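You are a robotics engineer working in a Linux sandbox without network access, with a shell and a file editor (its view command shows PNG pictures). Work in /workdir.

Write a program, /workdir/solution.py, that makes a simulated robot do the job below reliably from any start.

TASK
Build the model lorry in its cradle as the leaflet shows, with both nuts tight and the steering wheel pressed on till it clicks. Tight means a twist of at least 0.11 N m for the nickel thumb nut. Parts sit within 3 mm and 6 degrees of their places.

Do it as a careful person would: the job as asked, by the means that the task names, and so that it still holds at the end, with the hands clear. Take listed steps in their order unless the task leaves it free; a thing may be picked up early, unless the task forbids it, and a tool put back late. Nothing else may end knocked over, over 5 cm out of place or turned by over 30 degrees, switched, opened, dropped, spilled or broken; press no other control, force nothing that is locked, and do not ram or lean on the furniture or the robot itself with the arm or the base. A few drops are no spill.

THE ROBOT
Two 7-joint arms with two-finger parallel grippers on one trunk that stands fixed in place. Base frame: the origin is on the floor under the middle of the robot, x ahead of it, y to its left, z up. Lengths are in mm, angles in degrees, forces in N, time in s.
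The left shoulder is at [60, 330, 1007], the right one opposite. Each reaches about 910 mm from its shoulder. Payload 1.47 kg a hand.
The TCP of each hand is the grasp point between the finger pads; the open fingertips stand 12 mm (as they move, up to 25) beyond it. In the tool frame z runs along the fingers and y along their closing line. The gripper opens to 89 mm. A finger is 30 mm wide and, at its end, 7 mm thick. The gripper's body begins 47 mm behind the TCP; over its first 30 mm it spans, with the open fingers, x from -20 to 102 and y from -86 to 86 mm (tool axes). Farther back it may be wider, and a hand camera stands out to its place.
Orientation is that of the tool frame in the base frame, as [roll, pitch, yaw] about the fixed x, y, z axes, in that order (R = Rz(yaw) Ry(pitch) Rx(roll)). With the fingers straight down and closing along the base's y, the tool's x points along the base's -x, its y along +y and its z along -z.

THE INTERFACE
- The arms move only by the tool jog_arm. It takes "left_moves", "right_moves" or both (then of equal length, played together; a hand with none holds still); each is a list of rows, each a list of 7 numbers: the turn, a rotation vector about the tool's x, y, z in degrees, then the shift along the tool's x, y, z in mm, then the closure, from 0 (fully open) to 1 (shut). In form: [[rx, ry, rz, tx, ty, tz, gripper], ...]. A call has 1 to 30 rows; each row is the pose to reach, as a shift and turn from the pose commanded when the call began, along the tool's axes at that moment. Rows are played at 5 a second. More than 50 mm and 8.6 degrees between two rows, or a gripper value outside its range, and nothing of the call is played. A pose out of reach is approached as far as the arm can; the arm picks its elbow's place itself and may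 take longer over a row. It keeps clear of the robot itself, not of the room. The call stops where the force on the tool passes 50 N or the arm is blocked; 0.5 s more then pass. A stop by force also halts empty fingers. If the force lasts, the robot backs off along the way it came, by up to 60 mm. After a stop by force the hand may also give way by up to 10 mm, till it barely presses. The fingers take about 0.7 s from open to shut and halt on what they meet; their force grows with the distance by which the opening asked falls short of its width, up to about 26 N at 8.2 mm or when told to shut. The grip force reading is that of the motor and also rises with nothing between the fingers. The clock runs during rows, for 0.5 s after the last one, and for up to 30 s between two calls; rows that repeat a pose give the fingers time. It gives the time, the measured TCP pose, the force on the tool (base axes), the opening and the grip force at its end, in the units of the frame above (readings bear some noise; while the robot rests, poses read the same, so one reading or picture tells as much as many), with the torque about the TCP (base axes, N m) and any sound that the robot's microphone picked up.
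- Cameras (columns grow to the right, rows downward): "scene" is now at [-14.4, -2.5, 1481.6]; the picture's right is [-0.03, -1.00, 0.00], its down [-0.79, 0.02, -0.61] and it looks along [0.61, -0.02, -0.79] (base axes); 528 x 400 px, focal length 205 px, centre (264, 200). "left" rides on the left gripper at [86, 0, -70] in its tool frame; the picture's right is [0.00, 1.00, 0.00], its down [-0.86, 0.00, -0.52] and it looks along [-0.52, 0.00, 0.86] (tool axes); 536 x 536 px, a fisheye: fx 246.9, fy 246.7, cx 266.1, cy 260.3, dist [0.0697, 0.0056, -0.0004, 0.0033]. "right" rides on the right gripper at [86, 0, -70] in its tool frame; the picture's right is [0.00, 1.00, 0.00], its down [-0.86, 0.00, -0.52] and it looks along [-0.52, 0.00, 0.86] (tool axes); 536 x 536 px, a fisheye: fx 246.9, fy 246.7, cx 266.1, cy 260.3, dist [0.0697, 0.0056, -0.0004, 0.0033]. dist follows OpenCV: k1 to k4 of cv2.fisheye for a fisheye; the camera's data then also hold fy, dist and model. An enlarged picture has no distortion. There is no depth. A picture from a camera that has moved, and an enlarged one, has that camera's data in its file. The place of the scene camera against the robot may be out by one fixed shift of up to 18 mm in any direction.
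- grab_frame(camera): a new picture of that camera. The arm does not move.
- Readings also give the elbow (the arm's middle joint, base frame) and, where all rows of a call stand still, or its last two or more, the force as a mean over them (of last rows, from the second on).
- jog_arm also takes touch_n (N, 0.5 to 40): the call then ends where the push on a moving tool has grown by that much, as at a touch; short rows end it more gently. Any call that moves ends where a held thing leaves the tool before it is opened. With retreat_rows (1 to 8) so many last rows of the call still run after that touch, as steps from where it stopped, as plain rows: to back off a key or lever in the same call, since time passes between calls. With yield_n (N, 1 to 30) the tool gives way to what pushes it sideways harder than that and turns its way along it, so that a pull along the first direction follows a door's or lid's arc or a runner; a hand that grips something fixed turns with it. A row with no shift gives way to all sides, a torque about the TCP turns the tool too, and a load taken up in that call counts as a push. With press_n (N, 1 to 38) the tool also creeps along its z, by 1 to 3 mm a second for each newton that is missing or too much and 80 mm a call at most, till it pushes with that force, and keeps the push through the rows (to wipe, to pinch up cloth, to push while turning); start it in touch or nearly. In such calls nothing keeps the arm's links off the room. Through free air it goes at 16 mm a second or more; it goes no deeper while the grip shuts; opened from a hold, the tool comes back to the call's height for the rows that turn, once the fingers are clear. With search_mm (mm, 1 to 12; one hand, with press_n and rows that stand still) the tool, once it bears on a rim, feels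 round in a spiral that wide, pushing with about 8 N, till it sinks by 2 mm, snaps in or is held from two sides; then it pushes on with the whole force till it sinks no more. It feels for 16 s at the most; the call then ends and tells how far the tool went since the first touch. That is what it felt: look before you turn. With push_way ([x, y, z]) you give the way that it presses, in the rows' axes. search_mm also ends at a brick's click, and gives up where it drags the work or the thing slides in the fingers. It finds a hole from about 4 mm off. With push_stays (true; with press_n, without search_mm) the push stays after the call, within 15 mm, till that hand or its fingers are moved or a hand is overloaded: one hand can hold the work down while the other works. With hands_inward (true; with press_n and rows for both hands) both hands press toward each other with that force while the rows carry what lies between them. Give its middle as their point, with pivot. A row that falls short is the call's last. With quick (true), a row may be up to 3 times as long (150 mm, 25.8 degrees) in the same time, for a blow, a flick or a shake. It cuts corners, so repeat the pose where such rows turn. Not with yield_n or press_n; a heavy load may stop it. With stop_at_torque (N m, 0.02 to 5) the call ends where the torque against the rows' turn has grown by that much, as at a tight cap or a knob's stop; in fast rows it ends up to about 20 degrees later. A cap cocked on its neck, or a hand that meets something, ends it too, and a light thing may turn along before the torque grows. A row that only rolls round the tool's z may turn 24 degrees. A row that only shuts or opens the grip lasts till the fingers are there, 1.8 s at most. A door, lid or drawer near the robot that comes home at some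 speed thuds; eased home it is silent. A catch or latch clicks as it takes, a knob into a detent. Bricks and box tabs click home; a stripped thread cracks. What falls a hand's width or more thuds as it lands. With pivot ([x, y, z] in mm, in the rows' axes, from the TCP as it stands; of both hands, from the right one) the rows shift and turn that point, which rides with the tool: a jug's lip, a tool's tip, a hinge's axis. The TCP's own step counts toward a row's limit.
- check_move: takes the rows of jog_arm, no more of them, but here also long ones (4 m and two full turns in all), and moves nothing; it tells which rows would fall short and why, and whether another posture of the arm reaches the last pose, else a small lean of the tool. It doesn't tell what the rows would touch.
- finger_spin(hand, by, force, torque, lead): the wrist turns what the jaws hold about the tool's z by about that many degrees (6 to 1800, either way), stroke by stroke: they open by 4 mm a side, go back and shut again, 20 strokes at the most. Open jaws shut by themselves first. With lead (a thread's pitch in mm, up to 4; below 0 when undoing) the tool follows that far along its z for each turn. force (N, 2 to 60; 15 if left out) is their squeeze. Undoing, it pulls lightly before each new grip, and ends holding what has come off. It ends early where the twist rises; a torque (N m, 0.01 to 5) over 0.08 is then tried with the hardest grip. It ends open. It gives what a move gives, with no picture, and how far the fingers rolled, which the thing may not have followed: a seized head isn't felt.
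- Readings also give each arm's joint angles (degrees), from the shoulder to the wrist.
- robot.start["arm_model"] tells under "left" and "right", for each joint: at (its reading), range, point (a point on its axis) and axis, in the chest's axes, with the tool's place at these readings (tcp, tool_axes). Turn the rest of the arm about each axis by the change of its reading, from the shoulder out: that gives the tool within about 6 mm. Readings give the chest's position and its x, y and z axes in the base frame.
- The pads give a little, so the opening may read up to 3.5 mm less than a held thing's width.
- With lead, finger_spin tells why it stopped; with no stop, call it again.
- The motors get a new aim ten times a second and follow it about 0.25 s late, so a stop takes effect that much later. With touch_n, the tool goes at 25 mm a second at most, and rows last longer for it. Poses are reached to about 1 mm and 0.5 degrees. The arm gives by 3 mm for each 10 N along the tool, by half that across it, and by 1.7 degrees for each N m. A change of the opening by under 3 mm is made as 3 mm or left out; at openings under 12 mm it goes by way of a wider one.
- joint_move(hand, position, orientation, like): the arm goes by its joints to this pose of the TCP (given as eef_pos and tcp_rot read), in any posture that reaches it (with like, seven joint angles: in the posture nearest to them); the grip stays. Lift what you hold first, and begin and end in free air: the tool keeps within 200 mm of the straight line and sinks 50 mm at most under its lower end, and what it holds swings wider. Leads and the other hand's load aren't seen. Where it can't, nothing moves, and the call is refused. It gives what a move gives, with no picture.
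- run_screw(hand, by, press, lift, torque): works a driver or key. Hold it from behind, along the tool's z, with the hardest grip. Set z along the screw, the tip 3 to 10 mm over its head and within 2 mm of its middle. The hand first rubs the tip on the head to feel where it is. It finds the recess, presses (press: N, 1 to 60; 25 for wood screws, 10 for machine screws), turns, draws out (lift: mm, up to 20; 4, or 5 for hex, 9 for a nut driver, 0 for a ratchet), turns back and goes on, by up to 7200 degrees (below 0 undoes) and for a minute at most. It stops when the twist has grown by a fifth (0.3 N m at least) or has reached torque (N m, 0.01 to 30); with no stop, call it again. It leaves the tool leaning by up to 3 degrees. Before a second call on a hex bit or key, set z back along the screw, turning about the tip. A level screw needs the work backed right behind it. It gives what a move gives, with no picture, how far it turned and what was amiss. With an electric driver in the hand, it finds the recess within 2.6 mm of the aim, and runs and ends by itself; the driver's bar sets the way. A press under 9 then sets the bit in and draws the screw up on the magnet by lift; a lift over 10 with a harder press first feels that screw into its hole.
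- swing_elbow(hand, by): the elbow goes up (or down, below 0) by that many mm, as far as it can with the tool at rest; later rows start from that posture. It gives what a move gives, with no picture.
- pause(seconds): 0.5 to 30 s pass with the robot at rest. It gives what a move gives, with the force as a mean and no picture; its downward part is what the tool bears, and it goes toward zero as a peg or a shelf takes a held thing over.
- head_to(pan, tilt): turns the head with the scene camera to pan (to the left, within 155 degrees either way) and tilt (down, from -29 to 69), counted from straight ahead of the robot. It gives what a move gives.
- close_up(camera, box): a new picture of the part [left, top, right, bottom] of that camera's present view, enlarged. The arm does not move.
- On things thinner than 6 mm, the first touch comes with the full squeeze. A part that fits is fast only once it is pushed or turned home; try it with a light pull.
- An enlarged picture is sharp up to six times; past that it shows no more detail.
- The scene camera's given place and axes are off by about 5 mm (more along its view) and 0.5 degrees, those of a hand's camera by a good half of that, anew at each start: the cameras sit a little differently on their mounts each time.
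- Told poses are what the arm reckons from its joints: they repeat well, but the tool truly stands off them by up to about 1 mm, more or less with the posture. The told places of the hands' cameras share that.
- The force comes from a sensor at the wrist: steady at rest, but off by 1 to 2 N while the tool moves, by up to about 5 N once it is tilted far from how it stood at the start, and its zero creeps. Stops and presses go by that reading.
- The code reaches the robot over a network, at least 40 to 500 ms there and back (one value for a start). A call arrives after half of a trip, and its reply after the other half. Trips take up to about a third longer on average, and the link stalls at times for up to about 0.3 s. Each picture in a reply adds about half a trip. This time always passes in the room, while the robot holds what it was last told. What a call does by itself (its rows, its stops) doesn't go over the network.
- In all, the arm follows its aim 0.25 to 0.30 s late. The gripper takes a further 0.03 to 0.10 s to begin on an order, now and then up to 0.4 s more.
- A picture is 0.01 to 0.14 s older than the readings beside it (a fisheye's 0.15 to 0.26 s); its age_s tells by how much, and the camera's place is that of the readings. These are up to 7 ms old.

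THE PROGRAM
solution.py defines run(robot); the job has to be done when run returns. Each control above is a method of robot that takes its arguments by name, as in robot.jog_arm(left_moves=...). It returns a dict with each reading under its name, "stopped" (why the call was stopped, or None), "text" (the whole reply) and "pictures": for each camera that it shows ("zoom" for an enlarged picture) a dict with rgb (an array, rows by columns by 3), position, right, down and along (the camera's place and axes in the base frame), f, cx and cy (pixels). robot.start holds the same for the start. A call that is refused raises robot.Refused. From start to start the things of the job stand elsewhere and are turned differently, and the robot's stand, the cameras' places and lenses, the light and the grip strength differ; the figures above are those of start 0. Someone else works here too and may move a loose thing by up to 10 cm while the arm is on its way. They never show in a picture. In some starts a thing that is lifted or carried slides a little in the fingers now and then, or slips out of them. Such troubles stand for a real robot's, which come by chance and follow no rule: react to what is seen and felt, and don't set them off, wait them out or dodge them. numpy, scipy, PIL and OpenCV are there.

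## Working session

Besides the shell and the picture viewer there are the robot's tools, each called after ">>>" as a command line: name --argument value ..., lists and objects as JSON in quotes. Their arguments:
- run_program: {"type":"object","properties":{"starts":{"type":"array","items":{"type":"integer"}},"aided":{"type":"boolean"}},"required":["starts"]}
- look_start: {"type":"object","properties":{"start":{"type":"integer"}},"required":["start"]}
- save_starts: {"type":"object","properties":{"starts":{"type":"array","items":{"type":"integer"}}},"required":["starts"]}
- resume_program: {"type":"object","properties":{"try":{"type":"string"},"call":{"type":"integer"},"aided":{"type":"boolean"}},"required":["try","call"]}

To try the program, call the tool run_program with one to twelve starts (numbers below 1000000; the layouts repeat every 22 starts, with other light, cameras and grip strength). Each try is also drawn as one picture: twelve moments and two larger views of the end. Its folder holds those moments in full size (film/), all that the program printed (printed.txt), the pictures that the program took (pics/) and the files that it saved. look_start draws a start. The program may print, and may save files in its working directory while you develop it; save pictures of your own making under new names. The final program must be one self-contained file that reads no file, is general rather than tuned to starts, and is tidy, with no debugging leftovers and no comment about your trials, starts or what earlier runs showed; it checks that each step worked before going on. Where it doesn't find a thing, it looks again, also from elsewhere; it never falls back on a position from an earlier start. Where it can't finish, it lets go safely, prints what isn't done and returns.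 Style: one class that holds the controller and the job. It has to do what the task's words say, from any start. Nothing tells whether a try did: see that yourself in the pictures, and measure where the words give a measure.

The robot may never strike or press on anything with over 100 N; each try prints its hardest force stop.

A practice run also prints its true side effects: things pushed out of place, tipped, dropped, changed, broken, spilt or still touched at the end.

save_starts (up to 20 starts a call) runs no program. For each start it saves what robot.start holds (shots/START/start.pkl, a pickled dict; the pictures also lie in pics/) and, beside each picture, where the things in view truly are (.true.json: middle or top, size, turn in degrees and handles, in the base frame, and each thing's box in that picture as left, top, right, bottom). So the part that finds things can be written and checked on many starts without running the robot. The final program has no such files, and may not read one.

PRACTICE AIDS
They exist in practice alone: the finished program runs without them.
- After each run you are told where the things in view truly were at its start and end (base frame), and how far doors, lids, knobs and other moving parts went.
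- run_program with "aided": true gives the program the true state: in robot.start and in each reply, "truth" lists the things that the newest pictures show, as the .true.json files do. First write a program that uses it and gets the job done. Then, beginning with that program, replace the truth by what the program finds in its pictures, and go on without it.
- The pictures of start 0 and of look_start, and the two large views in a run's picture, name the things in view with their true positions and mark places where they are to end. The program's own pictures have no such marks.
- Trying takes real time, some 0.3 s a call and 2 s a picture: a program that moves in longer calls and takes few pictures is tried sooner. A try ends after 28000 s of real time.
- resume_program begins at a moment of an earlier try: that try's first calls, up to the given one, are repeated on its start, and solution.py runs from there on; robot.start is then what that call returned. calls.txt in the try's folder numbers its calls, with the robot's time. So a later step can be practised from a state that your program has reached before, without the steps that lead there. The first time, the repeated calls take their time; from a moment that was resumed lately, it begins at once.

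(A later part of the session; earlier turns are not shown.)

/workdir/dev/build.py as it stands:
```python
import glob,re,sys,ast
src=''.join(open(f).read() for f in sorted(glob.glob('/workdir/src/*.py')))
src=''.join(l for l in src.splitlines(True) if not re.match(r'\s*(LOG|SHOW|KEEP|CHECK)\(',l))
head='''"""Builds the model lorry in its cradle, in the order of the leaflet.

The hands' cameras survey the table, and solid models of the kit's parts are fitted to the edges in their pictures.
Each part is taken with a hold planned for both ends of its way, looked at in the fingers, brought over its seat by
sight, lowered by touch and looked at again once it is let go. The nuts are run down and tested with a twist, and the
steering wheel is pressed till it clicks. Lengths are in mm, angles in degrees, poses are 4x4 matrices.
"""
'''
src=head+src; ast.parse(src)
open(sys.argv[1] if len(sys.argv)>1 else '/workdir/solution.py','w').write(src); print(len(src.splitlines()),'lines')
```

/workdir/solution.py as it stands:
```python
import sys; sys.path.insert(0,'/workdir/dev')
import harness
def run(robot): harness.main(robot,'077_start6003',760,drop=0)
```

```bash
cd /workdir; grep -vE "^plan .* None|^\s+(truth|kept|lorry|hand|apparent|step)|^(step|side|error|hover|sits|plan)" runs/080_start6003/log.txt | sed -n 1,75p | cut -c1-250; grep -c "leant" runs/080_start6003/log.txt
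```

```text
761 12/1593 jog_a l 2  [532.9, 0.1, 821.9] [179.9, -0.1, -138.0] w 88.8 F [-0.4, -0.2, 0.0] [-10, 46, 56, 98, -43, 60, -77]  
762 14/1600 jog_a l 27  [514.6, 6.6, 811.7] [179.7, -69.6, -19.8] w 50.0 F [-0.4, 3.0, 2.7] [79, 53, -33, 138, 24, -61, 28]  
   refit steering wheel [0.12 0.67 0.67] [-0.47 -8.29  0.03] 4.74
764 16/1604 swing l 0 {'by': -130} [515.2, 7.3, 812.5] [-179.8, -69.6, -19.9] w 50.0 F [-0.2, 2.9, 3.1] [-8, 83, 64, 129, 12, -92, -63]  
swung -130 [ -8.  83.  64. 129.  12. -92. -63.] True
765 16/1605 jog_a l 2  [514.1, 6.5, 811.6] [-179.9, -69.6, -19.9] w 50.0 F [-0.6, 2.8, 2.9] [-8, 83, 64, 129, 12, -92, -63]  
766 17/1606 jog_a l 5  [514.5, -2.1, 779.5] [-178.9, -70.1, -16.1] w 22.0 F [-0.4, 2.5, 2.5] [2, 82, 56, 121, 15, -94, -54]  
767 17/1608 jog_a l 2 {'touch_n': 3} [514.5, -3.8, 772.7] [179.7, -70.3, -14.8] w 22.0 F [-0.2, 2.7, 2.7] [2, 83, 56, 120, 14, -94, -53]  
768 18/1609 jog_a l 4 {'touch_n': 3} [514.6, -2.9, 766.3] [179.3, -69.8, -14.3] w 22.0 F [-0.5, 3.2, 2.7] [2, 84, 55, 120, 14, -94, -52]  
769 18/1611 jog_a l 2  [514.6, -2.9, 766.6] [179.2, -69.8, -14.3] w 8.8 F [-0.4, 3.1, 3.4] [2, 84, 55, 120, 14, -94, -52]  
grasp [-0.24  0.1  -0.44] [0.15 0.2  0.24] 8.8
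770 19/1612 jog_a l 2  [514.3, -2.2, 790.4] [179.3, -69.8, -14.3] w 8.8 F [-0.5, 3.1, 2.6] [1, 80, 58, 123, 17, -94, -53]  
771 21/1618 jog_a l 27  [419.9, 128.6, 789.2] [179.8, 19.7, 89.7] w 8.8 F [-0.9, 0.0, 0.3] [-37, 57, 79, 121, 122, -47, -19]  
772 22/1620 jog_a l 6  [419.5, 128.9, 999.0] [-180.0, 19.8, 89.8] w 8.8 F [-0.7, 0.3, 0.0] [-41, 51, 101, 103, 139, -72, -26]  
773 joint_move REFUSED it found no way there; nothing moved
774 23/1622 joint l 0  [411.2, 105.5, 945.4] [175.6, 11.1, 85.7] w 8.8 F [-0.2, 0.4, -0.1] [-33, 40, 89, 108, 139, -64, -26]  
775 joint_move REFUSED it found no way there; nothing moved
SETBACK the left arm finds no way to a plain posture
776 24/1623 jog_a l 2  [411.0, 104.8, 976.7] [175.4, 11.2, 85.7] w 8.8 F [-0.3, 0.5, 0.5] [-33, 39, 92, 104, 141, -68, -27]  
777 24/1624 jog_a l 3  [411.4, 105.6, 1016.1] [175.4, 11.2, 85.7] w 8.8 F [-0.4, 0.4, 0.2] [-33, 39, 94, 98, 143, -74, -28]  
778 joint_move REFUSED it found no way there; nothing moved
779 26/1627 joint l 0  [443.1, 104.5, 962.4] [146.0, -2.5, 79.4] w 8.8 F [0.5, 1.6, 1.7] [-4, 0, 51, 122, 142, -37, -28]  
780 26/1629 joint l 0  [446.4, 137.7, 1114.8] [108.4, 23.2, 64.6] w 8.8 F [-0.9, 2.9, 2.6] [31, -38, 2, 146, 139, 1, -24]  
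781 joint_move REFUSED it found no way there; nothing moved
782 28/1631 joint l 0  [478.9, 142.4, 1195.1] [110.3, -31.0, 46.3] w 8.8 F [-1.0, 3.6, 2.3] [33, -38, 0, 146, 69, 0, -12]  
783 29/1634 joint l 0  [455.0, 76.4, 1244.9] [-179.6, -73.0, -33.3] w 8.8 F [-1.0, 3.6, 2.2] [33, -38, 0, 145, 0, 0, -1]  
784 30/1635 jog_a l 2  [455.2, 76.9, 1245.0] [-179.9, -73.0, -32.9] w 8.8 F [-1.0, 3.7, 2.1] [33, -38, 0, 145, 1, 0, -1]  
785 31/1638 jog_a l 14  [442.3, 85.2, 1070.2] [-179.9, 0.0, -32.5] w 8.8 F [0.3, 0.1, 0.1] [32, -5, 1, 106, 0, 79, 0]  
786 32/1639 swing l 0 {'by': 400} [442.2, 85.3, 1070.3] [-179.9, -0.1, -32.5] w 8.8 F [0.2, 0.1, 0.0] [32, -5, 1, 106, 0, 79, 0]  {'left hand out of reach, approached as far as the arm can': 'row 1'}
unwinding [ 32.  -5.   1. 106.   0.  79.   0.]
787 32/1640 joint l 0  [442.2, 85.0, 1067.2] [-179.9, 0.0, -32.5] w 8.8 F [-0.1, 0.0, 0.4] [32, -5, 1, 106, 0, 79, 0]  
788 32/1642 jog_a l 2  [442.2, 85.1, 1067.3] [-179.9, -0.1, -32.5] w 8.8 F [-0.1, 0.0, 0.3] [32, -5, 1, 106, 0, 79, 0]  
789 35/1646 jog_a l 20  [467.7, 70.0, 795.2] [175.5, 11.4, 83.6] w 8.8 F [-0.5, 0.1, 0.1] [32, 15, 0, 133, 21, 25, 97]  
790 37/1653 jog_a l 30 {'touch_n': 2} [467.5, 69.8, 770.2] [175.5, 11.4, 83.5] w 8.8 F [-0.7, 0.5, 0.7] [31, 19, 1, 133, 23, 21, 94] stopped in row 28 (left hand): the force on the tool changed by as muc 
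791 38/1654 jog_a l 3  [467.6, 69.8, 770.1] [175.5, 11.5, 83.5] w 8.8 F [-0.8, 0.7, 3.0] [31, 19, 1, 133, 23, 21, 94]  
792 38/1655 jog_a l 3  [467.7, 69.8, 770.1] [175.5, 11.6, 83.5] w 8.8 F [-1.4, 1.2, 5.0] [31, 19, 1, 133, 23, 21, 94]  
793 39/1657 jog_a l 2  [467.6, 69.8, 770.1] [175.5, 11.4, 83.6] w 35.1 F [-0.6, 0.4, 0.5] [31, 19, 1, 133, 23, 21, 94]  
794 39/1658 jog_a l 2  [464.3, 70.8, 803.0] [175.5, 11.4, 83.6] w 35.1 F [-0.8, 0.4, 0.1] [32, 13, -1, 134, 20, 26, 97]  
795 39/1659 jog_a l 2  [464.4, 70.7, 802.9] [175.5, 11.4, 83.6] w 35.1 F [-0.9, 0.3, 0.2] [32, 13, -1, 134, 20, 26, 97]  
796 40/1664 jog_a l 21  [413.7, 83.7, 999.8] [179.9, -14.8, -34.6] w 35.1 F [-0.1, 0.7, 0.7] [37, -19, -2, 136, -1, 49, 1]  
   search steering wheel [[468.52, 50.91, 750.18]]
798 42/1666 jog_a l 2  [413.7, 83.7, 999.8] [179.9, -14.8, -34.6] w 35.1 F [-0.1, 0.7, 0.7] [37, -19, -2, 136, -1, 49, 1]  
799 43/1672 jog_a l 22  [468.1, 50.0, 826.0] [179.8, -0.1, -161.5] w 88.8 F [-0.2, -0.1, 0.0] [43, 16, -9, 122, 4, 43, -130]  
801 44/1673 jog_a l 2  [468.1, 50.1, 826.1] [179.8, -0.1, -161.4] w 88.8 F [-0.1, -0.1, 0.1] [43, 16, -9, 122, 4, 43, -130]  
802 45/1678 jog_a l 20  [467.0, 50.0, 825.2] [179.9, -0.3, -46.6] w 88.8 F [-0.3, 0.1, 0.6] [58, 17, -24, 122, 11, 42, -20]  
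804 46/1680 jog_a l 2  [467.0, 50.0, 825.2] [179.9, -0.3, -46.6] w 88.8 F [-0.3, 0.1, 0.6] [58, 17, -24, 122, 11, 42, -20]  
805 47/1684 jog_a l 20  [467.6, 51.4, 824.7] [179.7, -0.1, 68.9] w 88.8 F [-0.3, 0.1, 0.6] [77, 22, -44, 122, 22, 44, 88]  
   locate steering wheel 0.73 [468.79  48.58 749.26] 90.31
   sits [ 23.96 110.4  -58.93] [-66.26 -61.39  -3.32] aside 116.8 rise -54.7
807 52/1689 jog_a l 2  [467.7, 51.4, 824.7] [179.7, -0.1, 68.9] w 88.8 F [-0.2, 0.0, 0.5] [77, 22, -44, 122, 22, 44, 88]  
808 53/1694 jog_a l 16  [523.8, 157.1, 877.0] [180.0, -0.1, -20.4] w 88.8 F [-0.1, 0.0, 0.2] [54, 13, -35, 119, 10, 50, -7]  
   placed radiator [0.7  0.7  0.68 0.63]
   sits [-0.08  0.17  0.11] [ 0.36 -0.5   0.46] aside 0.4 rise 0.3
   sits [-0.08  0.17  0.11] [ 0.36 -0.5   0.46] aside 0.4 rise 0.3
810 70/1708 jog_a l 2  [523.7, 157.1, 877.0] [180.0, -0.1, -20.4] w 88.8 F [-0.2, -0.1, 0.2] [54, 13, -35, 119, 10, 50, -7]  
811 71/1712 jog_a l 15  [467.6, 49.0, 814.6] [-179.8, 0.5, -94.3] w 50.0 F [-0.1, 0.2, 0.3] [54, 18, -20, 122, 8, 41, -66]  
   refit steering wheel [0.64 0.64 0.64] [-0.06 -0.24  0.02] 0.16
813 72/1715 jog_a l 2  [467.6, 48.9, 814.9] [-179.7, 0.5, -94.3] w 50.0 F [0.0, 0.3, 0.3] [54, 18, -20, 122, 8, 41, -66]  
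814 72/1716 jog_a l 5  [467.8, 47.9, 791.6] [-179.8, 0.5, -94.3] w 32.8 F [-0.1, 0.0, 0.3] [55, 22, -20, 122, 11, 38, -67]  
815 73/1718 jog_a l 2 {'touch_n': 3} [467.3, 47.4, 775.7] [-179.8, 0.5, -94.4] w 32.8 F [-0.3, -0.2, 0.4] [54, 24, -20, 122, 12, 36, -68]  
816 73/1720 jog_a l 4 {'touch_n': 3} [467.4, 48.6, 769.9] [-179.8, 0.5, -94.3] w 32.8 F [0.0, 0.2, 0.5] [54, 24, -19, 123, 13, 35, -68]  
817 74/1721 jog_a l 2  [467.3, 48.6, 769.9] [-179.8, 0.5, -94.4] w 18.3 F [0.0, 0.2, 0.6] [54, 24, -19, 123, 13, 35, -68]  
grasp [ 0.53 -0.39  0.63] [-0.13  0.19 -0.  ] 18.3
818 74/1722 jog_a l 2  [467.3, 48.4, 782.4] [-179.8, 0.5, -94.4] w 18.3 F [-0.2, 0.0, 0.2] [54, 23, -20, 122, 12, 37, -68]  
819 75/1724 jog_a l 5  [468.7, 47.2, 791.5] [-179.7, 0.5, -94.4] w 18.3 F [-0.4, 0.1, 0.2] [54, 22, -20, 122, 11, 38, -67]  
820 77/1730 jog_a l 30 {'touch_n': 2} [468.8, 47.4, 769.1] [-179.8, 0.5, -94.4] w 18.3 F [-0.1, -0.1, 0.2] [53, 25, -19, 122, 12, 35, -68] stopped in row 26 (left hand): the force on the tool changed by as muc 
821 77/1732 jog_a l 3  [468.8, 47.3, 769.1] [-179.8, 0.5, -94.4] w 18.3 F [-0.6, 0.4, 2.6] [53, 25, -18, 122, 12, 35, -68]  
822 78/1733 jog_a l 3  [468.9, 47.3, 769.1] [-179.8, 0.5, -94.4] w 18.3 F [-1.4, 0.8, 4.6] [53, 25, -18, 122, 12, 35, -68]  
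823 78/1735 jog_a l 2  [468.9, 47.3, 769.1] [-179.8, 0.5, -94.4] w 50.0 F [0.0, -0.1, 0.1] [53, 25, -18, 122, 12, 35, -68]  
824 79/1736 jog_a l 2  [468.3, 47.5, 802.0] [-179.7, 0.5, -94.3] w 50.0 F [-0.4, 0.0, -0.1] [54, 20, -20, 122, 10, 39, -66]  
825 79/1737 jog_a l 2  [468.4, 47.5, 802.0] [-179.8, 0.5, -94.3] w 50.0 F [-0.2, -0.1, 0.0] [54, 20, -20, 122, 10, 39, -66]  
826 80/1740 jog_a l 13  [415.2, 83.9, 999.1] [-179.7, -15.0, -34.4] w 49.6 F [-0.3, 1.0, 0.3] [54, -20, -17, 135, -9, 49, 7]  
   search steering wheel [[469.98, 50.2, 750.18]]
828 81/1742 jog_a l 2  [415.2, 83.9, 999.1] [-179.7, -15.0, -34.5] w 49.6 F [-0.3, 0.9, 0.4] [54, -20, -17, 136, -9, 49, 7]  
829 82/1747 jog_a l 20  [469.4, 49.3, 824.8] [179.6, 0.2, -149.2] w 88.8 F [0.1, 0.0, 0.4] [58, 18, -24, 121, 10, 43, -122]  
0
```

```bash
cd /workdir; python3 dev/build.py; cp solution.py dev/fallback_081.py; python3 -m py_compile solution.py && echo compiled; awk 'length>120' solution.py | wc -l; sed -n 1,8p solution.py; echo ---; grep -nE "^class |LOG|SHOW|KEEP|CHECK|truth|open\(|pickle|time\.sleep" solution.py; echo ---; grep -niE "(#|\"\"\").*\b(trial|trials|run [0-9]|start [0-9]|starts|earlier|debug|TODO|layout|practice)\b" solution.py; echo ---; grep -n "print(" solution.py; python3 - <<'E'
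import ast,collections
src=open('/workdir/solution.py').read(); t=ast.parse(src)
used=collections.Counter([n.id for n in ast.walk(t) if isinstance(n,ast.Name) and isinstance(n.ctx,ast.Load)]+[n.attr for n in ast.walk(t) if isinstance(n,ast.Attribute)])
names=[n.name for n in ast.walk(t) if isinstance(n,(ast.FunctionDef,ast.ClassDef))]+[x.id for n in t.body if isinstance(n,ast.Assign) for x in ast.walk(n) if isinstance(x,ast.Name) and isinstance(x.ctx,ast.Store)]+[(a.asname or a.name) for n in t.body if isinstance(n,(ast.Import,ast.ImportFrom)) for a in n.names]
print('unused:',[n for n in names if not used[n]])
E
```

```text
2460 lines
compiled
0
"""Builds the model lorry in its cradle, in the order of the leaflet.

The hands' cameras survey the table, and solid models of the kit's parts are fitted to the edges in their pictures.
Each part is taken with a hold planned for both ends of its way, looked at in the fingers, brought over its seat by
sight, lowered by touch and looked at again once it is let go. The nuts are run down and tested with a twist, and the
steering wheel is pressed till it clicks. Lengths are in mm, angles in degrees, poses are 4x4 matrices.
"""
import itertools
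---
1225:class Setback(Exception):
1232:class LorryBuilder:
---
---
2409:                print("Setback: %s." % trouble)
2420:            print("Setback: %s." % trouble)
2447:            print("The hands could not be cleared: %s." % trouble)
2453:            print("Giving up: %s." % setback)
2456:        print("Not done: %s." % ", ".join(left) if left else "The lorry is built.")
unused: ['__init__']
```

>>> run_program --starts '[7022,7025,7028,7031,7034,7037,7040,7043,7046,7049,7052,7055]'

```text
start 7022: the program ran to its end; ended at 1116 s after 581 calls; force stops 0; side effects: none; picture: runs/081_start7022/film.png
truly, at the start (base frame, mm): wheel set middle [339.0, -76.0, 759.0], turned 7.0 degrees; wheel set middle [261.0, -131.0, 759.0], turned -99.0 degrees; wheel set middle [265.0, -198.0, 759.0], turned -84.0 degrees; lorry chassis middle [278.0, -350.0, 767.0], turned -72.0 degrees; brass radiator middle [422.0, -24.0, 757.0], turned -73.0 degrees; teal bonnet middle [430.0, -181.0, 755.0], turned 175.0 degrees; red seat middle [553.0, -304.0, 753.0], turned -4.0 degrees; cream cab middle [446.0, -79.0, 769.0], turned 109.0 degrees; teal cab roof middle [523.0, -187.0, 747.0], turned 53.0 degrees; load bed middle [326.0, -585.0, 753.0], turned -105.0 degrees; side board middle [421.0, -578.0, 758.0], turned -90.0 degrees; side board middle [457.0, -578.0, 758.0], turned -90.0 degrees; end board middle [493.0, -578.0, 758.0], turned -90.0 degrees; end board middle [529.0, -577.0, 758.0], turned -90.0 degrees; steering wheel middle [280.0, -56.0, 744.0], turned -153.0 degrees; nickel thumb nut middle [435.0, -708.0, 745.0], turned -137.0 degrees
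truly, at the end (base frame, mm): wheel set middle [433.0, -382.0, 769.0], turned -90.0 degrees; wheel set middle [433.0, -288.0, 769.0], turned -90.0 degrees; wheel set middle [432.0, -425.0, 769.0], turned -90.0 degrees; lorry chassis middle [433.0, -356.0, 789.0], turned -90.0 degrees; brass radiator middle [434.0, -261.0, 802.0], turned -90.0 degrees; teal bonnet middle [434.0, -286.0, 800.0], turned 90.0 degrees; red seat middle [433.0, -337.0, 798.0], turned -92.0 degrees; cream cab middle [434.0, -326.0, 808.0], turned -90.0 degrees; teal cab roof middle [434.0, -325.0, 838.0], turned -90.0 degrees; load bed middle [433.0, -404.0, 798.0], turned 90.0 degrees; side board middle [407.0, -404.0, 809.0], turned -90.0 degrees; side board middle [460.0, -405.0, 809.0], turned -90.0 degrees; end board middle [434.0, -353.0, 809.0], turned 0.0 degrees; end board middle [433.0, -456.0, 809.0], turned 179.0 degrees; steering wheel middle [433.0, -318.0, 812.0], turned -4.0 degrees; nickel thumb nut middle [432.0, -430.0, 800.0], turned -92.0 degrees
The lorry is built.

start 7025: the program ran to its end; ended at 1187 s after 556 calls; force stops 0; side effects: none; picture: runs/081_start7025/film.png
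truly, at the start (base frame, mm): wheel set middle [353.0, 255.0, 759.0], turned 128.0 degrees; wheel set middle [306.0, 188.0, 759.0], turned -129.0 degrees; wheel set middle [491.0, 334.0, 759.0], turned -63.0 degrees; lorry chassis middle [518.0, 41.0, 767.0], turned -46.0 degrees; brass radiator middle [495.0, 127.0, 757.0], turned -135.0 degrees; teal bonnet middle [455.0, 189.0, 755.0], turned -41.0 degrees; red seat middle [395.0, 165.0, 753.0], turned -96.0 degrees; cream cab middle [623.0, 307.0, 769.0], turned -172.0 degrees; teal cab roof middle [769.0, 189.0, 747.0], turned -52.0 degrees; load bed middle [698.0, -134.0, 753.0], turned -8.0 degrees; side board middle [789.0, -1.0, 758.0], turned -44.0 degrees; side board middle [814.0, 25.0, 758.0], turned -44.0 degrees; end board middle [839.0, 51.0, 758.0], turned -44.0 degrees; end board middle [863.0, 77.0, 758.0], turned -44.0 degrees; steering wheel middle [528.0, 222.0, 744.0], turned -168.0 degrees; nickel thumb nut middle [529.0, -57.0, 745.0], turned 92.0 degrees
truly, at the end (base frame, mm): wheel set middle [646.0, 106.0, 769.0], turned 135.0 degrees; wheel set middle [677.0, 76.0, 769.0], turned -45.0 degrees; wheel set middle [580.0, 173.0, 769.0], turned -45.0 degrees; lorry chassis middle [629.0, 125.0, 789.0], turned -45.0 degrees; brass radiator middle [562.0, 192.0, 802.0], turned -45.0 degrees; teal bonnet middle [579.0, 174.0, 800.0], turned -45.0 degrees; red seat middle [615.0, 138.0, 798.0], turned -45.0 degrees; cream cab middle [608.0, 145.0, 808.0], turned 134.0 degrees; teal cab roof middle [608.0, 145.0, 838.0], turned 134.0 degrees; load bed middle [663.0, 91.0, 798.0], turned -44.0 degrees; side board middle [645.0, 72.0, 809.0], turned -44.0 degrees; side board middle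 [681.0, 109.0, 809.0], turned -44.0 degrees; end board middle [700.0, 55.0, 809.0], turned 46.0 degrees; end board middle [625.0, 127.0, 809.0], turned 46.0 degrees; steering wheel middle [602.0, 152.0, 812.0], turned 13.0 degrees; nickel thumb nut middle [644.0, 109.0, 800.0], turned -149.0 degrees
The lorry is built.

start 7028: the program ran to its end; ended at 1460 s after 742 calls; force stops 0; side effects: none; picture: runs/081_start7028/film.png
truly, at the start (base frame, mm): wheel set middle [310.0, -19.0, 759.0], turned -130.0 degrees; wheel set middle [322.0, -94.0, 759.0], turned -85.0 degrees; wheel set middle [302.0, -236.0, 759.0], turned -90.0 degrees; lorry chassis middle [287.0, -381.0, 767.0], turned -109.0 degrees; brass radiator middle [522.0, -74.0, 757.0], turned -143.0 degrees; teal bonnet middle [467.0, -145.0, 755.0], turned 57.0 degrees; red seat middle [424.0, -41.0, 753.0], turned 87.0 degrees; cream cab middle [562.0, -380.0, 769.0], turned -178.0 degrees; teal cab roof middle [537.0, -258.0, 747.0], turned 89.0 degrees; load bed middle [296.0, -659.0, 753.0], turned 166.0 degrees; side board middle [445.0, -576.0, 758.0], turned -78.0 degrees; side board middle [480.0, -568.0, 758.0], turned -78.0 degrees; end board middle [515.0, -561.0, 758.0], turned -78.0 degrees; end board middle [551.0, -554.0, 758.0], turned -78.0 degrees; steering wheel middle [250.0, -98.0, 744.0], turned -47.0 degrees; nickel thumb nut middle [571.0, -317.0, 745.0], turned -18.0 degrees
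truly, at the end (base frame, mm): wheel set middle [433.0, -330.0, 769.0], turned -90.0 degrees; wheel set middle [433.0, -236.0, 769.0], turned -90.0 degrees; wheel set middle [433.0, -373.0, 769.0], turned -90.0 degrees; lorry chassis middle [433.0, -304.0, 789.0], turned -90.0 degrees; brass radiator middle [434.0, -209.0, 802.0], turned -90.0 degrees; teal bonnet middle [434.0, -234.0, 800.0], turned -90.0 degrees; red seat middle [433.0, -285.0, 798.0], turned -91.0 degrees; cream cab middle [433.0, -274.0, 808.0], turned -90.0 degrees; teal cab roof middle [433.0, -273.0, 838.0], turned 90.0 degrees; load bed middle [433.0, -352.0, 798.0], turned -89.0 degrees; side board middle [407.0, -352.0, 809.0], turned -89.0 degrees; side board middle [459.0, -352.0, 809.0], turned -89.0 degrees; end board middle [432.0, -300.0, 809.0], turned 1.0 degrees; end board middle [434.0, -404.0, 809.0], turned 1.0 degrees; steering wheel middle [434.0, -266.0, 812.0], turned -48.0 degrees; nickel thumb nut middle [433.0, -378.0, 800.0], turned 138.0 degrees
Setback: the side board slipped out of the fingers.
Setback: the side board slipped out of the fingers.
The lorry is built.

start 7031: the program ran to its end; ended at 946 s after 559 calls; force stops 0; side effects: none; picture: runs/081_start7031/film.png
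truly, at the start (base frame, mm): wheel set middle [488.0, -102.0, 759.0], turned 1.0 degrees; wheel set middle [272.0, -120.0, 759.0], turned -88.0 degrees; wheel set middle [529.0, -337.0, 759.0], turned -165.0 degrees; lorry chassis middle [288.0, -378.0, 767.0], turned 68.0 degrees; brass radiator middle [430.0, -188.0, 757.0], turned -33.0 degrees; teal bonnet middle [363.0, -88.0, 755.0], turned -106.0 degrees; red seat middle [488.0, -192.0, 753.0], turned -30.0 degrees; cream cab middle [622.0, -71.0, 769.0], turned -8.0 degrees; teal cab roof middle [305.0, -198.0, 747.0], turned 41.0 degrees; load bed middle [343.0, -565.0, 753.0], turned 77.0 degrees; side board middle [434.0, -574.0, 758.0], turned -93.0 degrees; side board middle [470.0, -577.0, 758.0], turned -93.0 degrees; end board middle [506.0, -579.0, 758.0], turned -93.0 degrees; end board middle [542.0, -581.0, 758.0], turned -93.0 degrees; steering wheel middle [553.0, -213.0, 744.0], turned -7.0 degrees; nickel thumb nut middle [597.0, -589.0, 745.0], turned -18.0 degrees
truly, at the end (base frame, mm): wheel set middle [432.0, -424.0, 769.0], turned 89.0 degrees; wheel set middle [433.0, -381.0, 769.0], turned -91.0 degrees; wheel set middle [433.0, -288.0, 769.0], turned -90.0 degrees; lorry chassis middle [433.0, -355.0, 789.0], turned -91.0 degrees; brass radiator middle [434.0, -261.0, 802.0], turned -90.0 degrees; teal bonnet middle [434.0, -286.0, 800.0], turned 90.0 degrees; red seat middle [433.0, -336.0, 798.0], turned -90.0 degrees; cream cab middle [434.0, -325.0, 808.0], turned -90.0 degrees; teal cab roof middle [434.0, -325.0, 838.0], turned 90.0 degrees; load bed middle [432.0, -403.0, 798.0], turned 90.0 degrees; side board middle [406.0, -403.0, 809.0], turned -90.0 degrees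; side board middle [459.0, -403.0, 809.0], turned -90.0 degrees; end board middle [433.0, -352.0, 809.0], turned 0.0 degrees; end board middle [432.0, -456.0, 809.0], turned 180.0 degrees; steering wheel middle [433.0, -317.0, 812.0], turned 113.0 degrees; nickel thumb nut middle [432.0, -429.0, 800.0], turned 119.0 degrees
Setback: the wheel set is not where it was.
The lorry is built.

start 7034: the program ran to its end; ended at 1255 s after 679 calls; force stops 0; side effects: none; picture: runs/081_start7034/film.png
truly, at the start (base frame, mm): wheel set middle [342.0, 120.0, 759.0], turned -104.0 degrees; wheel set middle [341.0, 265.0, 759.0], turned 133.0 degrees; wheel set middle [567.0, 290.0, 759.0], turned 1.0 degrees; lorry chassis middle [563.0, -43.0, 767.0], turned -47.0 degrees; brass radiator middle [415.0, 18.0, 757.0], turned -122.0 degrees; teal bonnet middle [666.0, 184.0, 755.0], turned 168.0 degrees; red seat middle [442.0, 131.0, 753.0], turned 121.0 degrees; cream cab middle [541.0, 434.0, 769.0], turned -118.0 degrees; teal cab roof middle [413.0, 230.0, 747.0], turned -88.0 degrees; load bed middle [709.0, -196.0, 753.0], turned -38.0 degrees; side board middle [795.0, -101.0, 758.0], turned -17.0 degrees; side board middle [806.0, -66.0, 758.0], turned -17.0 degrees; end board middle [817.0, -32.0, 758.0], turned -17.0 degrees; end board middle [828.0, 2.0, 758.0], turned -17.0 degrees; steering wheel middle [503.0, 230.0, 744.0], turned 77.0 degrees; nickel thumb nut middle [590.0, -196.0, 745.0], turned -156.0 degrees
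truly, at the end (base frame, mm): wheel set middle [545.0, 137.0, 769.0], turned 135.0 degrees; wheel set middle [641.0, 40.0, 769.0], turned 135.0 degrees; wheel set middle [611.0, 70.0, 769.0], turned 135.0 degrees; lorry chassis middle [593.0, 89.0, 789.0], turned -45.0 degrees; brass radiator middle [526.0, 157.0, 802.0], turned -45.0 degrees; teal bonnet middle [544.0, 139.0, 800.0], turned 135.0 degrees; red seat middle [580.0, 103.0, 798.0], turned -45.0 degrees; cream cab middle [572.0, 111.0, 808.0], turned 135.0 degrees; teal cab roof middle [572.0, 111.0, 838.0], turned -45.0 degrees; load bed middle [627.0, 55.0, 798.0], turned -45.0 degrees; side board middle [609.0, 37.0, 809.0], turned -44.0 degrees; side board middle [645.0, 74.0, 809.0], turned -45.0 degrees; end board middle [590.0, 92.0, 809.0], turned 45.0 degrees; end board middle [664.0, 19.0, 809.0], turned 45.0 degrees; steering wheel middle [566.0, 116.0, 811.0], turned 64.0 degrees; nickel thumb nut middle [609.0, 74.0, 800.0], turned -156.0 degrees
Setback: the wheel set slipped out of the fingers.
Setback: the wheel set slipped out of the fingers.
Setback: the wheel set slipped out of the fingers.
The lorry is built.

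start 7037: the program ran to its end; ended at 1174 s after 723 calls; force stops 0; side effects: none; picture: runs/081_start7037/film.png
truly, at the start (base frame, mm): wheel set middle [284.0, 177.0, 759.0], turned -52.0 degrees; wheel set middle [328.0, 116.0, 759.0], turned -42.0 degrees; wheel set middle [432.0, 327.0, 759.0], turned 1.0 degrees; lorry chassis middle [479.0, 45.0, 767.0], turned 134.0 degrees; brass radiator middle [484.0, 163.0, 757.0], turned -148.0 degrees; teal bonnet middle [433.0, 193.0, 755.0], turned 44.0 degrees; red seat middle [474.0, 227.0, 753.0], turned -50.0 degrees; cream cab middle [655.0, 163.0, 769.0], turned -83.0 degrees; teal cab roof middle [581.0, 252.0, 747.0], turned -131.0 degrees; load bed middle [665.0, -201.0, 753.0], turned -78.0 degrees; side board middle [730.0, -69.0, 758.0], turned -66.0 degrees; side board middle [763.0, -54.0, 758.0], turned -66.0 degrees; end board middle [796.0, -40.0, 758.0], turned -66.0 degrees; end board middle [829.0, -25.0, 758.0], turned -66.0 degrees; steering wheel middle [692.0, 112.0, 744.0], turned -104.0 degrees; nickel thumb nut middle [558.0, -113.0, 745.0], turned -155.0 degrees
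truly, at the end (base frame, mm): wheel set middle [611.0, 71.0, 769.0], turned -45.0 degrees; wheel set middle [544.0, 138.0, 769.0], turned -45.0 degrees; wheel set middle [641.0, 41.0, 769.0], turned -45.0 degrees; lorry chassis middle [593.0, 90.0, 789.0], turned -46.0 degrees; brass radiator middle [526.0, 158.0, 802.0], turned 134.0 degrees; teal bonnet middle [544.0, 140.0, 800.0], turned -45.0 degrees; red seat middle [579.0, 104.0, 798.0], turned -45.0 degrees; cream cab middle [572.0, 112.0, 808.0], turned 136.0 degrees; teal cab roof middle [572.0, 111.0, 838.0], turned -44.0 degrees; load bed middle [626.0, 56.0, 798.0], turned -45.0 degrees; side board middle [644.0, 74.0, 809.0], turned -44.0 degrees; side board middle [608.0, 37.0, 809.0], turned -45.0 degrees; end board middle [589.0, 92.0, 809.0], turned -135.0 degrees; end board middle [663.0, 19.0, 809.0], turned -135.0 degrees; steering wheel middle [566.0, 117.0, 812.0], turned 136.0 degrees; nickel thumb nut middle [608.0, 74.0, 800.0], turned -153.0 degrees
Setback: the fingers met something beside the seat.
The lorry is built.

start 7040: the program ran to its end; ended at 972 s after 557 calls; force stops 0; side effects: none; picture: runs/081_start7040/film.png
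truly, at the start (base frame, mm): wheel set middle [429.0, 122.0, 759.0], turned 57.0 degrees; wheel set middle [366.0, 59.0, 759.0], turned 141.0 degrees; wheel set middle [553.0, 76.0, 759.0], turned -100.0 degrees; lorry chassis middle [489.0, -164.0, 767.0], turned -44.0 degrees; brass radiator middle [451.0, 38.0, 757.0], turned -124.0 degrees; teal bonnet middle [666.0, 65.0, 755.0], turned 174.0 degrees; red seat middle [702.0, 3.0, 753.0], turned 9.0 degrees; cream cab middle [475.0, 194.0, 769.0], turned -91.0 degrees; teal cab roof middle [517.0, 278.0, 747.0], turned 141.0 degrees; load bed middle [820.0, -315.0, 753.0], turned -156.0 degrees; side board middle [715.0, -249.0, 758.0], turned -46.0 degrees; side board middle [741.0, -224.0, 758.0], turned -46.0 degrees; end board middle [767.0, -200.0, 758.0], turned -46.0 degrees; end board middle [793.0, -175.0, 758.0], turned -46.0 degrees; steering wheel middle [510.0, -78.0, 744.0], turned -94.0 degrees; nickel thumb nut middle [676.0, -284.0, 745.0], turned -112.0 degrees
truly, at the end (base frame, mm): wheel set middle [611.0, -71.0, 769.0], turned -45.0 degrees; wheel set middle [545.0, -4.0, 769.0], turned 135.0 degrees; wheel set middle [641.0, -102.0, 769.0], turned -45.0 degrees; lorry chassis middle [593.0, -52.0, 789.0], turned -46.0 degrees; brass radiator middle [527.0, 15.0, 802.0], turned -45.0 degrees; teal bonnet middle [544.0, -3.0, 800.0], turned 135.0 degrees; red seat middle [580.0, -39.0, 798.0], turned -45.0 degrees; cream cab middle [573.0, -32.0, 808.0], turned -46.0 degrees; teal cab roof middle [573.0, -31.0, 838.0], turned 134.0 degrees; load bed middle [627.0, -87.0, 798.0], turned 135.0 degrees; side board middle [646.0, -68.0, 809.0], turned -45.0 degrees; side board middle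 [609.0, -106.0, 809.0], turned -45.0 degrees; end board middle [664.0, -123.0, 809.0], turned 46.0 degrees; end board middle [590.0, -50.0, 809.0], turned -135.0 degrees; steering wheel middle [567.0, -25.0, 812.0], turned -18.0 degrees; nickel thumb nut middle [645.0, -105.0, 800.0], turned -141.0 degrees
The lorry is built.

start 7043: the program ran to its end; ended at 1017 s after 582 calls; force stops 0; side effects: none; picture: runs/081_start7043/film.png
truly, at the start (base frame, mm): wheel set middle [365.0, -68.0, 759.0], turned -88.0 degrees; wheel set middle [418.0, -138.0, 759.0], turned -113.0 degrees; wheel set middle [373.0, -219.0, 759.0], turned -80.0 degrees; lorry chassis middle [388.0, -400.0, 767.0], turned -80.0 degrees; brass radiator middle [635.0, -195.0, 757.0], turned -57.0 degrees; teal bonnet middle [546.0, -153.0, 755.0], turned -109.0 degrees; red seat middle [641.0, -97.0, 753.0], turned -169.0 degrees; cream cab middle [700.0, -121.0, 769.0], turned 29.0 degrees; teal cab roof middle [564.0, -51.0, 747.0], turned -64.0 degrees; load bed middle [395.0, -647.0, 753.0], turned -60.0 degrees; side board middle [488.0, -645.0, 758.0], turned -85.0 degrees; side board middle [524.0, -642.0, 758.0], turned -85.0 degrees; end board middle [560.0, -639.0, 758.0], turned -85.0 degrees; end board middle [596.0, -636.0, 758.0], turned -85.0 degrees; steering wheel middle [502.0, -77.0, 744.0], turned 3.0 degrees; nickel thumb nut middle [457.0, -316.0, 745.0], turned -17.0 degrees
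truly, at the end (base frame, mm): wheel set middle [533.0, -382.0, 769.0], turned -90.0 degrees; wheel set middle [533.0, -288.0, 769.0], turned -90.0 degrees; wheel set middle [533.0, -425.0, 769.0], turned -90.0 degrees; lorry chassis middle [533.0, -356.0, 789.0], turned -90.0 degrees; brass radiator middle [533.0, -261.0, 802.0], turned -90.0 degrees; teal bonnet middle [534.0, -286.0, 800.0], turned 90.0 degrees; red seat middle [533.0, -337.0, 798.0], turned -90.0 degrees; cream cab middle [534.0, -326.0, 808.0], turned -90.0 degrees; teal cab roof middle [534.0, -326.0, 838.0], turned -90.0 degrees; load bed middle [533.0, -404.0, 798.0], turned 91.0 degrees; side board middle [507.0, -405.0, 809.0], turned -89.0 degrees; side board middle [559.0, -403.0, 809.0], turned -89.0 degrees; end board middle [533.0, -456.0, 809.0], turned 1.0 degrees; end board middle [533.0, -352.0, 809.0], turned -179.0 degrees; steering wheel middle [533.0, -318.0, 812.0], turned -177.0 degrees; nickel thumb nut middle [533.0, -430.0, 800.0], turned 2.0 degrees
The lorry is built.

start 7046: the program ran to its end; ended at 1966 s after 1057 calls; force stops 0; side effects: none; picture: runs/081_start7046/film.png
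truly, at the start (base frame, mm): wheel set middle [490.0, 214.0, 759.0], turned 95.0 degrees; wheel set middle [577.0, 287.0, 759.0], turned -13.0 degrees; wheel set middle [502.0, 43.0, 759.0], turned -49.0 degrees; lorry chassis middle [703.0, 88.0, 768.0], turned -56.0 degrees; brass radiator middle [594.0, 176.0, 757.0], turned -72.0 degrees; teal bonnet middle [540.0, -169.0, 755.0], turned -50.0 degrees; red seat middle [665.0, 282.0, 753.0], turned 41.0 degrees; cream cab middle [734.0, 245.0, 769.0], turned 155.0 degrees; teal cab roof middle [827.0, 262.0, 747.0], turned -23.0 degrees; load bed middle [532.0, -324.0, 753.0], turned -138.0 degrees; side board middle [631.0, -206.0, 758.0], turned -96.0 degrees; side board middle [667.0, -209.0, 758.0], turned -96.0 degrees; end board middle [703.0, -213.0, 758.0], turned -96.0 degrees; end board middle [739.0, -217.0, 758.0], turned -96.0 degrees; steering wheel middle [718.0, -98.0, 744.0], turned 37.0 degrees; nickel thumb nut middle [809.0, -69.0, 745.0], turned -119.0 degrees
truly, at the end (base frame, mm): wheel set middle [633.0, -30.0, 769.0], turned 90.0 degrees; wheel set middle [633.0, 64.0, 769.0], turned -90.0 degrees; wheel set middle [633.0, -74.0, 769.0], turned -90.0 degrees; lorry chassis middle [634.0, -5.0, 789.0], turned -90.0 degrees; brass radiator middle [634.0, 90.0, 802.0], turned -90.0 degrees; teal bonnet middle [634.0, 65.0, 800.0], turned -90.0 degrees; red seat middle [634.0, 15.0, 798.0], turned -90.0 degrees; cream cab middle [634.0, 26.0, 808.0], turned 90.0 degrees; teal cab roof middle [635.0, 25.0, 838.0], turned -91.0 degrees; load bed middle [634.0, -53.0, 798.0], turned -89.0 degrees; side board middle [660.0, -52.0, 809.0], turned 91.0 degrees; side board middle [608.0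, -53.0, 809.0], turned 91.0 degrees; end board middle [634.0, -105.0, 809.0], turned 1.0 degrees; end board middle [633.0, 0.0, 809.0], turned -179.0 degrees; steering wheel middle [634.0, 33.0, 812.0], turned 171.0 degrees; nickel thumb nut middle [634.0, -79.0, 800.0], turned -44.0 degrees
Setback: the side board slipped out of the fingers.
Setback: the side board slipped out of the fingers.
Setback: the side board does not go onto its seat.
Setback: the side board slipped out of the fingers.
The lorry is built.

start 7049: the program ran to its end; ended at 1439 s after 689 calls; force stops 0; side effects: none; picture: runs/081_start7049/film.png
truly, at the start (base frame, mm): wheel set middle [329.0, -51.0, 759.0], turned -93.0 degrees; wheel set middle [263.0, -189.0, 759.0], turned 4.0 degrees; wheel set middle [529.0, -299.0, 759.0], turned -94.0 degrees; lorry chassis middle [307.0, -411.0, 767.0], turned 45.0 degrees; brass radiator middle [305.0, -251.0, 757.0], turned 96.0 degrees; teal bonnet middle [373.0, -152.0, 755.0], turned -87.0 degrees; red seat middle [508.0, -174.0, 753.0], turned 113.0 degrees; cream cab middle [584.0, -104.0, 769.0], turned 130.0 degrees; teal cab roof middle [517.0, -378.0, 747.0], turned 174.0 degrees; load bed middle [287.0, -608.0, 753.0], turned 53.0 degrees; side board middle [415.0, -573.0, 758.0], turned -90.0 degrees; side board middle [451.0, -573.0, 758.0], turned -90.0 degrees; end board middle [487.0, -573.0, 758.0], turned -90.0 degrees; end board middle [523.0, -573.0, 758.0], turned -90.0 degrees; steering wheel middle [547.0, -483.0, 744.0], turned -124.0 degrees; nickel thumb nut middle [573.0, -677.0, 745.0], turned 71.0 degrees
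truly, at the end (base frame, mm): wheel set middle [432.0, -382.0, 769.0], turned -91.0 degrees; wheel set middle [432.0, -425.0, 769.0], turned -90.0 degrees; wheel set middle [433.0, -288.0, 769.0], turned -90.0 degrees; lorry chassis middle [432.0, -356.0, 789.0], turned -91.0 degrees; brass radiator middle [433.0, -261.0, 802.0], turned 89.0 degrees; teal bonnet middle [434.0, -286.0, 800.0], turned 89.0 degrees; red seat middle [433.0, -337.0, 798.0], turned -90.0 degrees; cream cab middle [433.0, -326.0, 808.0], turned -91.0 degrees; teal cab roof middle [433.0, -326.0, 838.0], turned -91.0 degrees; load bed middle [432.0, -404.0, 798.0], turned 90.0 degrees; side board middle [458.0, -404.0, 809.0], turned -91.0 degrees; side board middle [405.0, -404.0, 809.0], turned -90.0 degrees; end board middle [432.0, -456.0, 809.0], turned 0.0 degrees; end board middle [433.0, -352.0, 809.0], turned 180.0 degrees; steering wheel middle [433.0, -318.0, 812.0], turned 39.0 degrees; nickel thumb nut middle [431.0, -430.0, 800.0], turned -22.0 degrees
Setback: the side board slipped out of the fingers.
Setback: the side board slipped out of the fingers.
Setback: the bonnet is not where it was.
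The lorry is built.

start 7052: the program ran to its end; ended at 1149 s after 662 calls; force stops 0; side effects: none; picture: runs/081_start7052/film.png
truly, at the start (base frame, mm): wheel set middle [360.0, 33.0, 759.0], turned -158.0 degrees; wheel set middle [495.0, 72.0, 759.0], turned -42.0 degrees; wheel set middle [433.0, 89.0, 759.0], turned -130.0 degrees; lorry chassis middle [486.0, -80.0, 767.0], turned -45.0 degrees; brass radiator middle [584.0, -79.0, 757.0], turned -67.0 degrees; teal bonnet middle [726.0, 56.0, 755.0], turned 63.0 degrees; red seat middle [606.0, 179.0, 753.0], turned 33.0 degrees; cream cab middle [578.0, 333.0, 769.0], turned 102.0 degrees; teal cab roof middle [542.0, 218.0, 747.0], turned -131.0 degrees; load bed middle [734.0, -256.0, 753.0], turned -71.0 degrees; side board middle [782.0, -149.0, 758.0], turned -47.0 degrees; side board middle [808.0, -124.0, 758.0], turned -47.0 degrees; end board middle [835.0, -99.0, 758.0], turned -47.0 degrees; end board middle [861.0, -75.0, 758.0], turned -47.0 degrees; steering wheel middle [676.0, 140.0, 744.0], turned -20.0 degrees; nickel thumb nut middle [641.0, -133.0, 745.0], turned 142.0 degrees
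truly, at the end (base frame, mm): wheel set middle [677.0, -65.0, 769.0], turned -45.0 degrees; wheel set middle [647.0, -35.0, 769.0], turned 135.0 degrees; wheel set middle [581.0, 31.0, 769.0], turned -45.0 degrees; lorry chassis middle [630.0, -16.0, 789.0], turned -45.0 degrees; brass radiator middle [563.0, 51.0, 802.0], turned 135.0 degrees; teal bonnet middle [580.0, 33.0, 800.0], turned -45.0 degrees; red seat middle [616.0, -3.0, 798.0], turned -45.0 degrees; cream cab middle [609.0, 5.0, 808.0], turned -45.0 degrees; teal cab roof middle [609.0, 4.0, 838.0], turned -45.0 degrees; load bed middle [664.0, -50.0, 798.0], turned -44.0 degrees; side board middle [682.0, -31.0, 809.0], turned -44.0 degrees; side board middle [646.0, -69.0, 809.0], turned -44.0 degrees; end board middle [626.0, -14.0, 809.0], turned -134.0 degrees; end board middle [701.0, -86.0, 809.0], turned -134.0 degrees; steering wheel middle [603.0, 11.0, 812.0], turned 55.0 degrees; nickel thumb nut middle [682.0, -69.0, 800.0], turned 7.0 degrees
The lorry is built.

start 7055: the program ran to its end; ended at 1019 s after 579 calls; force stops 0; side effects: none; picture: runs/081_start7055/film.png
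truly, at the start (base frame, mm): wheel set middle [360.0, 145.0, 759.0], turned -16.0 degrees; wheel set middle [291.0, 273.0, 759.0], turned 95.0 degrees; wheel set middle [370.0, -102.0, 759.0], turned 22.0 degrees; lorry chassis middle [280.0, 3.0, 767.0], turned -83.0 degrees; brass radiator middle [528.0, 190.0, 757.0], turned -17.0 degrees; teal bonnet middle [456.0, 267.0, 755.0], turned 176.0 degrees; red seat middle [531.0, 251.0, 753.0], turned 162.0 degrees; cream cab middle [479.0, 171.0, 769.0], turned -174.0 degrees; teal cab roof middle [544.0, -72.0, 747.0], turned 5.0 degrees; load bed middle [318.0, -227.0, 753.0], turned 15.0 degrees; side board middle [416.0, -225.0, 758.0], turned -88.0 degrees; side board middle [452.0, -224.0, 758.0], turned -88.0 degrees; end board middle [488.0, -222.0, 758.0], turned -88.0 degrees; end board middle [524.0, -221.0, 758.0], turned -88.0 degrees; steering wheel middle [566.0, 96.0, 744.0], turned -61.0 degrees; nickel thumb nut middle [614.0, -277.0, 745.0], turned 58.0 degrees
truly, at the end (base frame, mm): wheel set middle [433.0, -75.0, 769.0], turned -90.0 degrees; wheel set middle [433.0, 62.0, 769.0], turned 90.0 degrees; wheel set middle [433.0, 19.0, 769.0], turned 90.0 degrees; lorry chassis middle [434.0, -7.0, 789.0], turned 90.0 degrees; brass radiator middle [434.0, -102.0, 802.0], turned -91.0 degrees; teal bonnet middle [434.0, -76.0, 800.0], turned 90.0 degrees; red seat middle [434.0, -26.0, 798.0], turned 90.0 degrees; cream cab middle [434.0, -36.0, 808.0], turned -90.0 degrees; teal cab roof middle [435.0, -36.0, 838.0], turned 89.0 degrees; load bed middle [434.0, 41.0, 798.0], turned 91.0 degrees; side board middle [460.0, 41.0, 809.0], turned -89.0 degrees; side board middle [408.0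, 41.0, 809.0], turned 90.0 degrees; end board middle [435.0, -10.0, 809.0], turned 1.0 degrees; end board middle [433.0, 93.0, 809.0], turned 1.0 degrees; steering wheel middle [434.0, -45.0, 812.0], turned -31.0 degrees; nickel thumb nut middle [434.0, 67.0, 800.0], turned 103.0 degrees
Setback: the wheel set is not home.
The lorry is built.
```

```bash
cd /workdir; echo $((7055%22)) $((7011%22)); ls runs/081_start7055/pics | head -80 | tr '\n' ' '; grep -n "CRADLE" src/*.py | cut -c1-170
```

```text
15 15
000_left.json 000_left.png 000_right.json 000_right.png 000_scene.json 000_scene.png 014_right.json 014_right.png 015_zoom.json 015_zoom.png 018_right.json 018_right.png 019_zoom.json 019_zoom.png 023_right.json 023_right.png 024_zoom.json 024_zoom.png 028_right.json 028_right.png 029_zoom.json 029_zoom.png 035_left.json 035_left.png 036_zoom.json 036_zoom.png 040_left.json 040_left.png 041_zoom.json 041_zoom.png 046_zoom.json 046_zoom.png 050_zoom.json 050_zoom.png 053_zoom.json 053_zoom.png 057_zoom.json 057_zoom.png 072_zoom.json 072_zoom.png 075_zoom.json 075_zoom.png 079_zoom.json 079_zoom.png 083_zoom.json 083_zoom.png 093_zoom.json 093_zoom.png 103_zoom.json 103_zoom.png 106_zoom.json 106_zoom.png 112_zoom.json 112_zoom.png 115_zoom.json 115_zoom.png 118_zoom.json 118_zoom.png 123_zoom.json 123_zoom.png 126_zoom.json 126_zoom.png 130_zoom.json 130_zoom.png 134_zoom.json 134_zoom.png 137_zoom.json 137_zoom.png 141_zoom.json 141_zoom.png 144_zoom.json 144_zoom.png 148_zoom.json 148_zoom.png 157_zoom.json 157_zoom.png 160_zoom.json 160_zoom.png 166_zoom.json 166_zoom.png src/2_parts.py:161:CRADLE = make_kind("cradle", cradle_shape(), "wood", period=360)
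src/2_parts.py:194:    make_step(WHEEL_SET, (CRADLE,), [flat(x, 0, 10) for x in AXLES], 7),
src/2_parts.py:195:    make_step(CHASSIS, (CRADLE, WHEEL_SET), [flat(0, 0, 22)], 10),
src/2_parts.py:207:RANK = {kind.name: number for number, kind in enumerate((CRADLE, *(step.kind for step in LEAFLET), HOLDER))}
src/3_see.py:40:        T, _ = search(CRADLE.shape, guess, views, (10, 10, 10, 0, 0, 4), pitch=2)
src/3_see.py:41:        fits.append(refine(CRADLE.shape, T, views, (5, 5, 5, 0, 0, 3), grain=0.5))
src/3_see.py:99:    return screen_of(small + [box(0, 44, 37, 49, 9, 10.5)] * (kind is CRADLE))
src/3_see.py:112:                           for thing in things if thing.kind in (CRADLE, CHASSIS, BED)]
src/6_survey.py:27:        self.cradle = make_thing(CRADLE, T)
src/6_survey.py:85:            T, _ = search(CRADLE.shape, self.cradle.pose, [view], (12, 12, 10, 0, 0, 2), pitch=1.5)
src/6_survey.py:87:                T, score = refine(CRADLE.shape, T, [view], (3, 3, 3, 1, 1, 1), grain=grain)
src/6_survey.py:88:            SHOW('cal', view, [(CRADLE.shape, T)], score)
src/7_job.py:221:        return [thing for kind in step.guides for thing in self.of_kind(kind) if thing.done or kind in (CRADLE, HOLDER)]
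```

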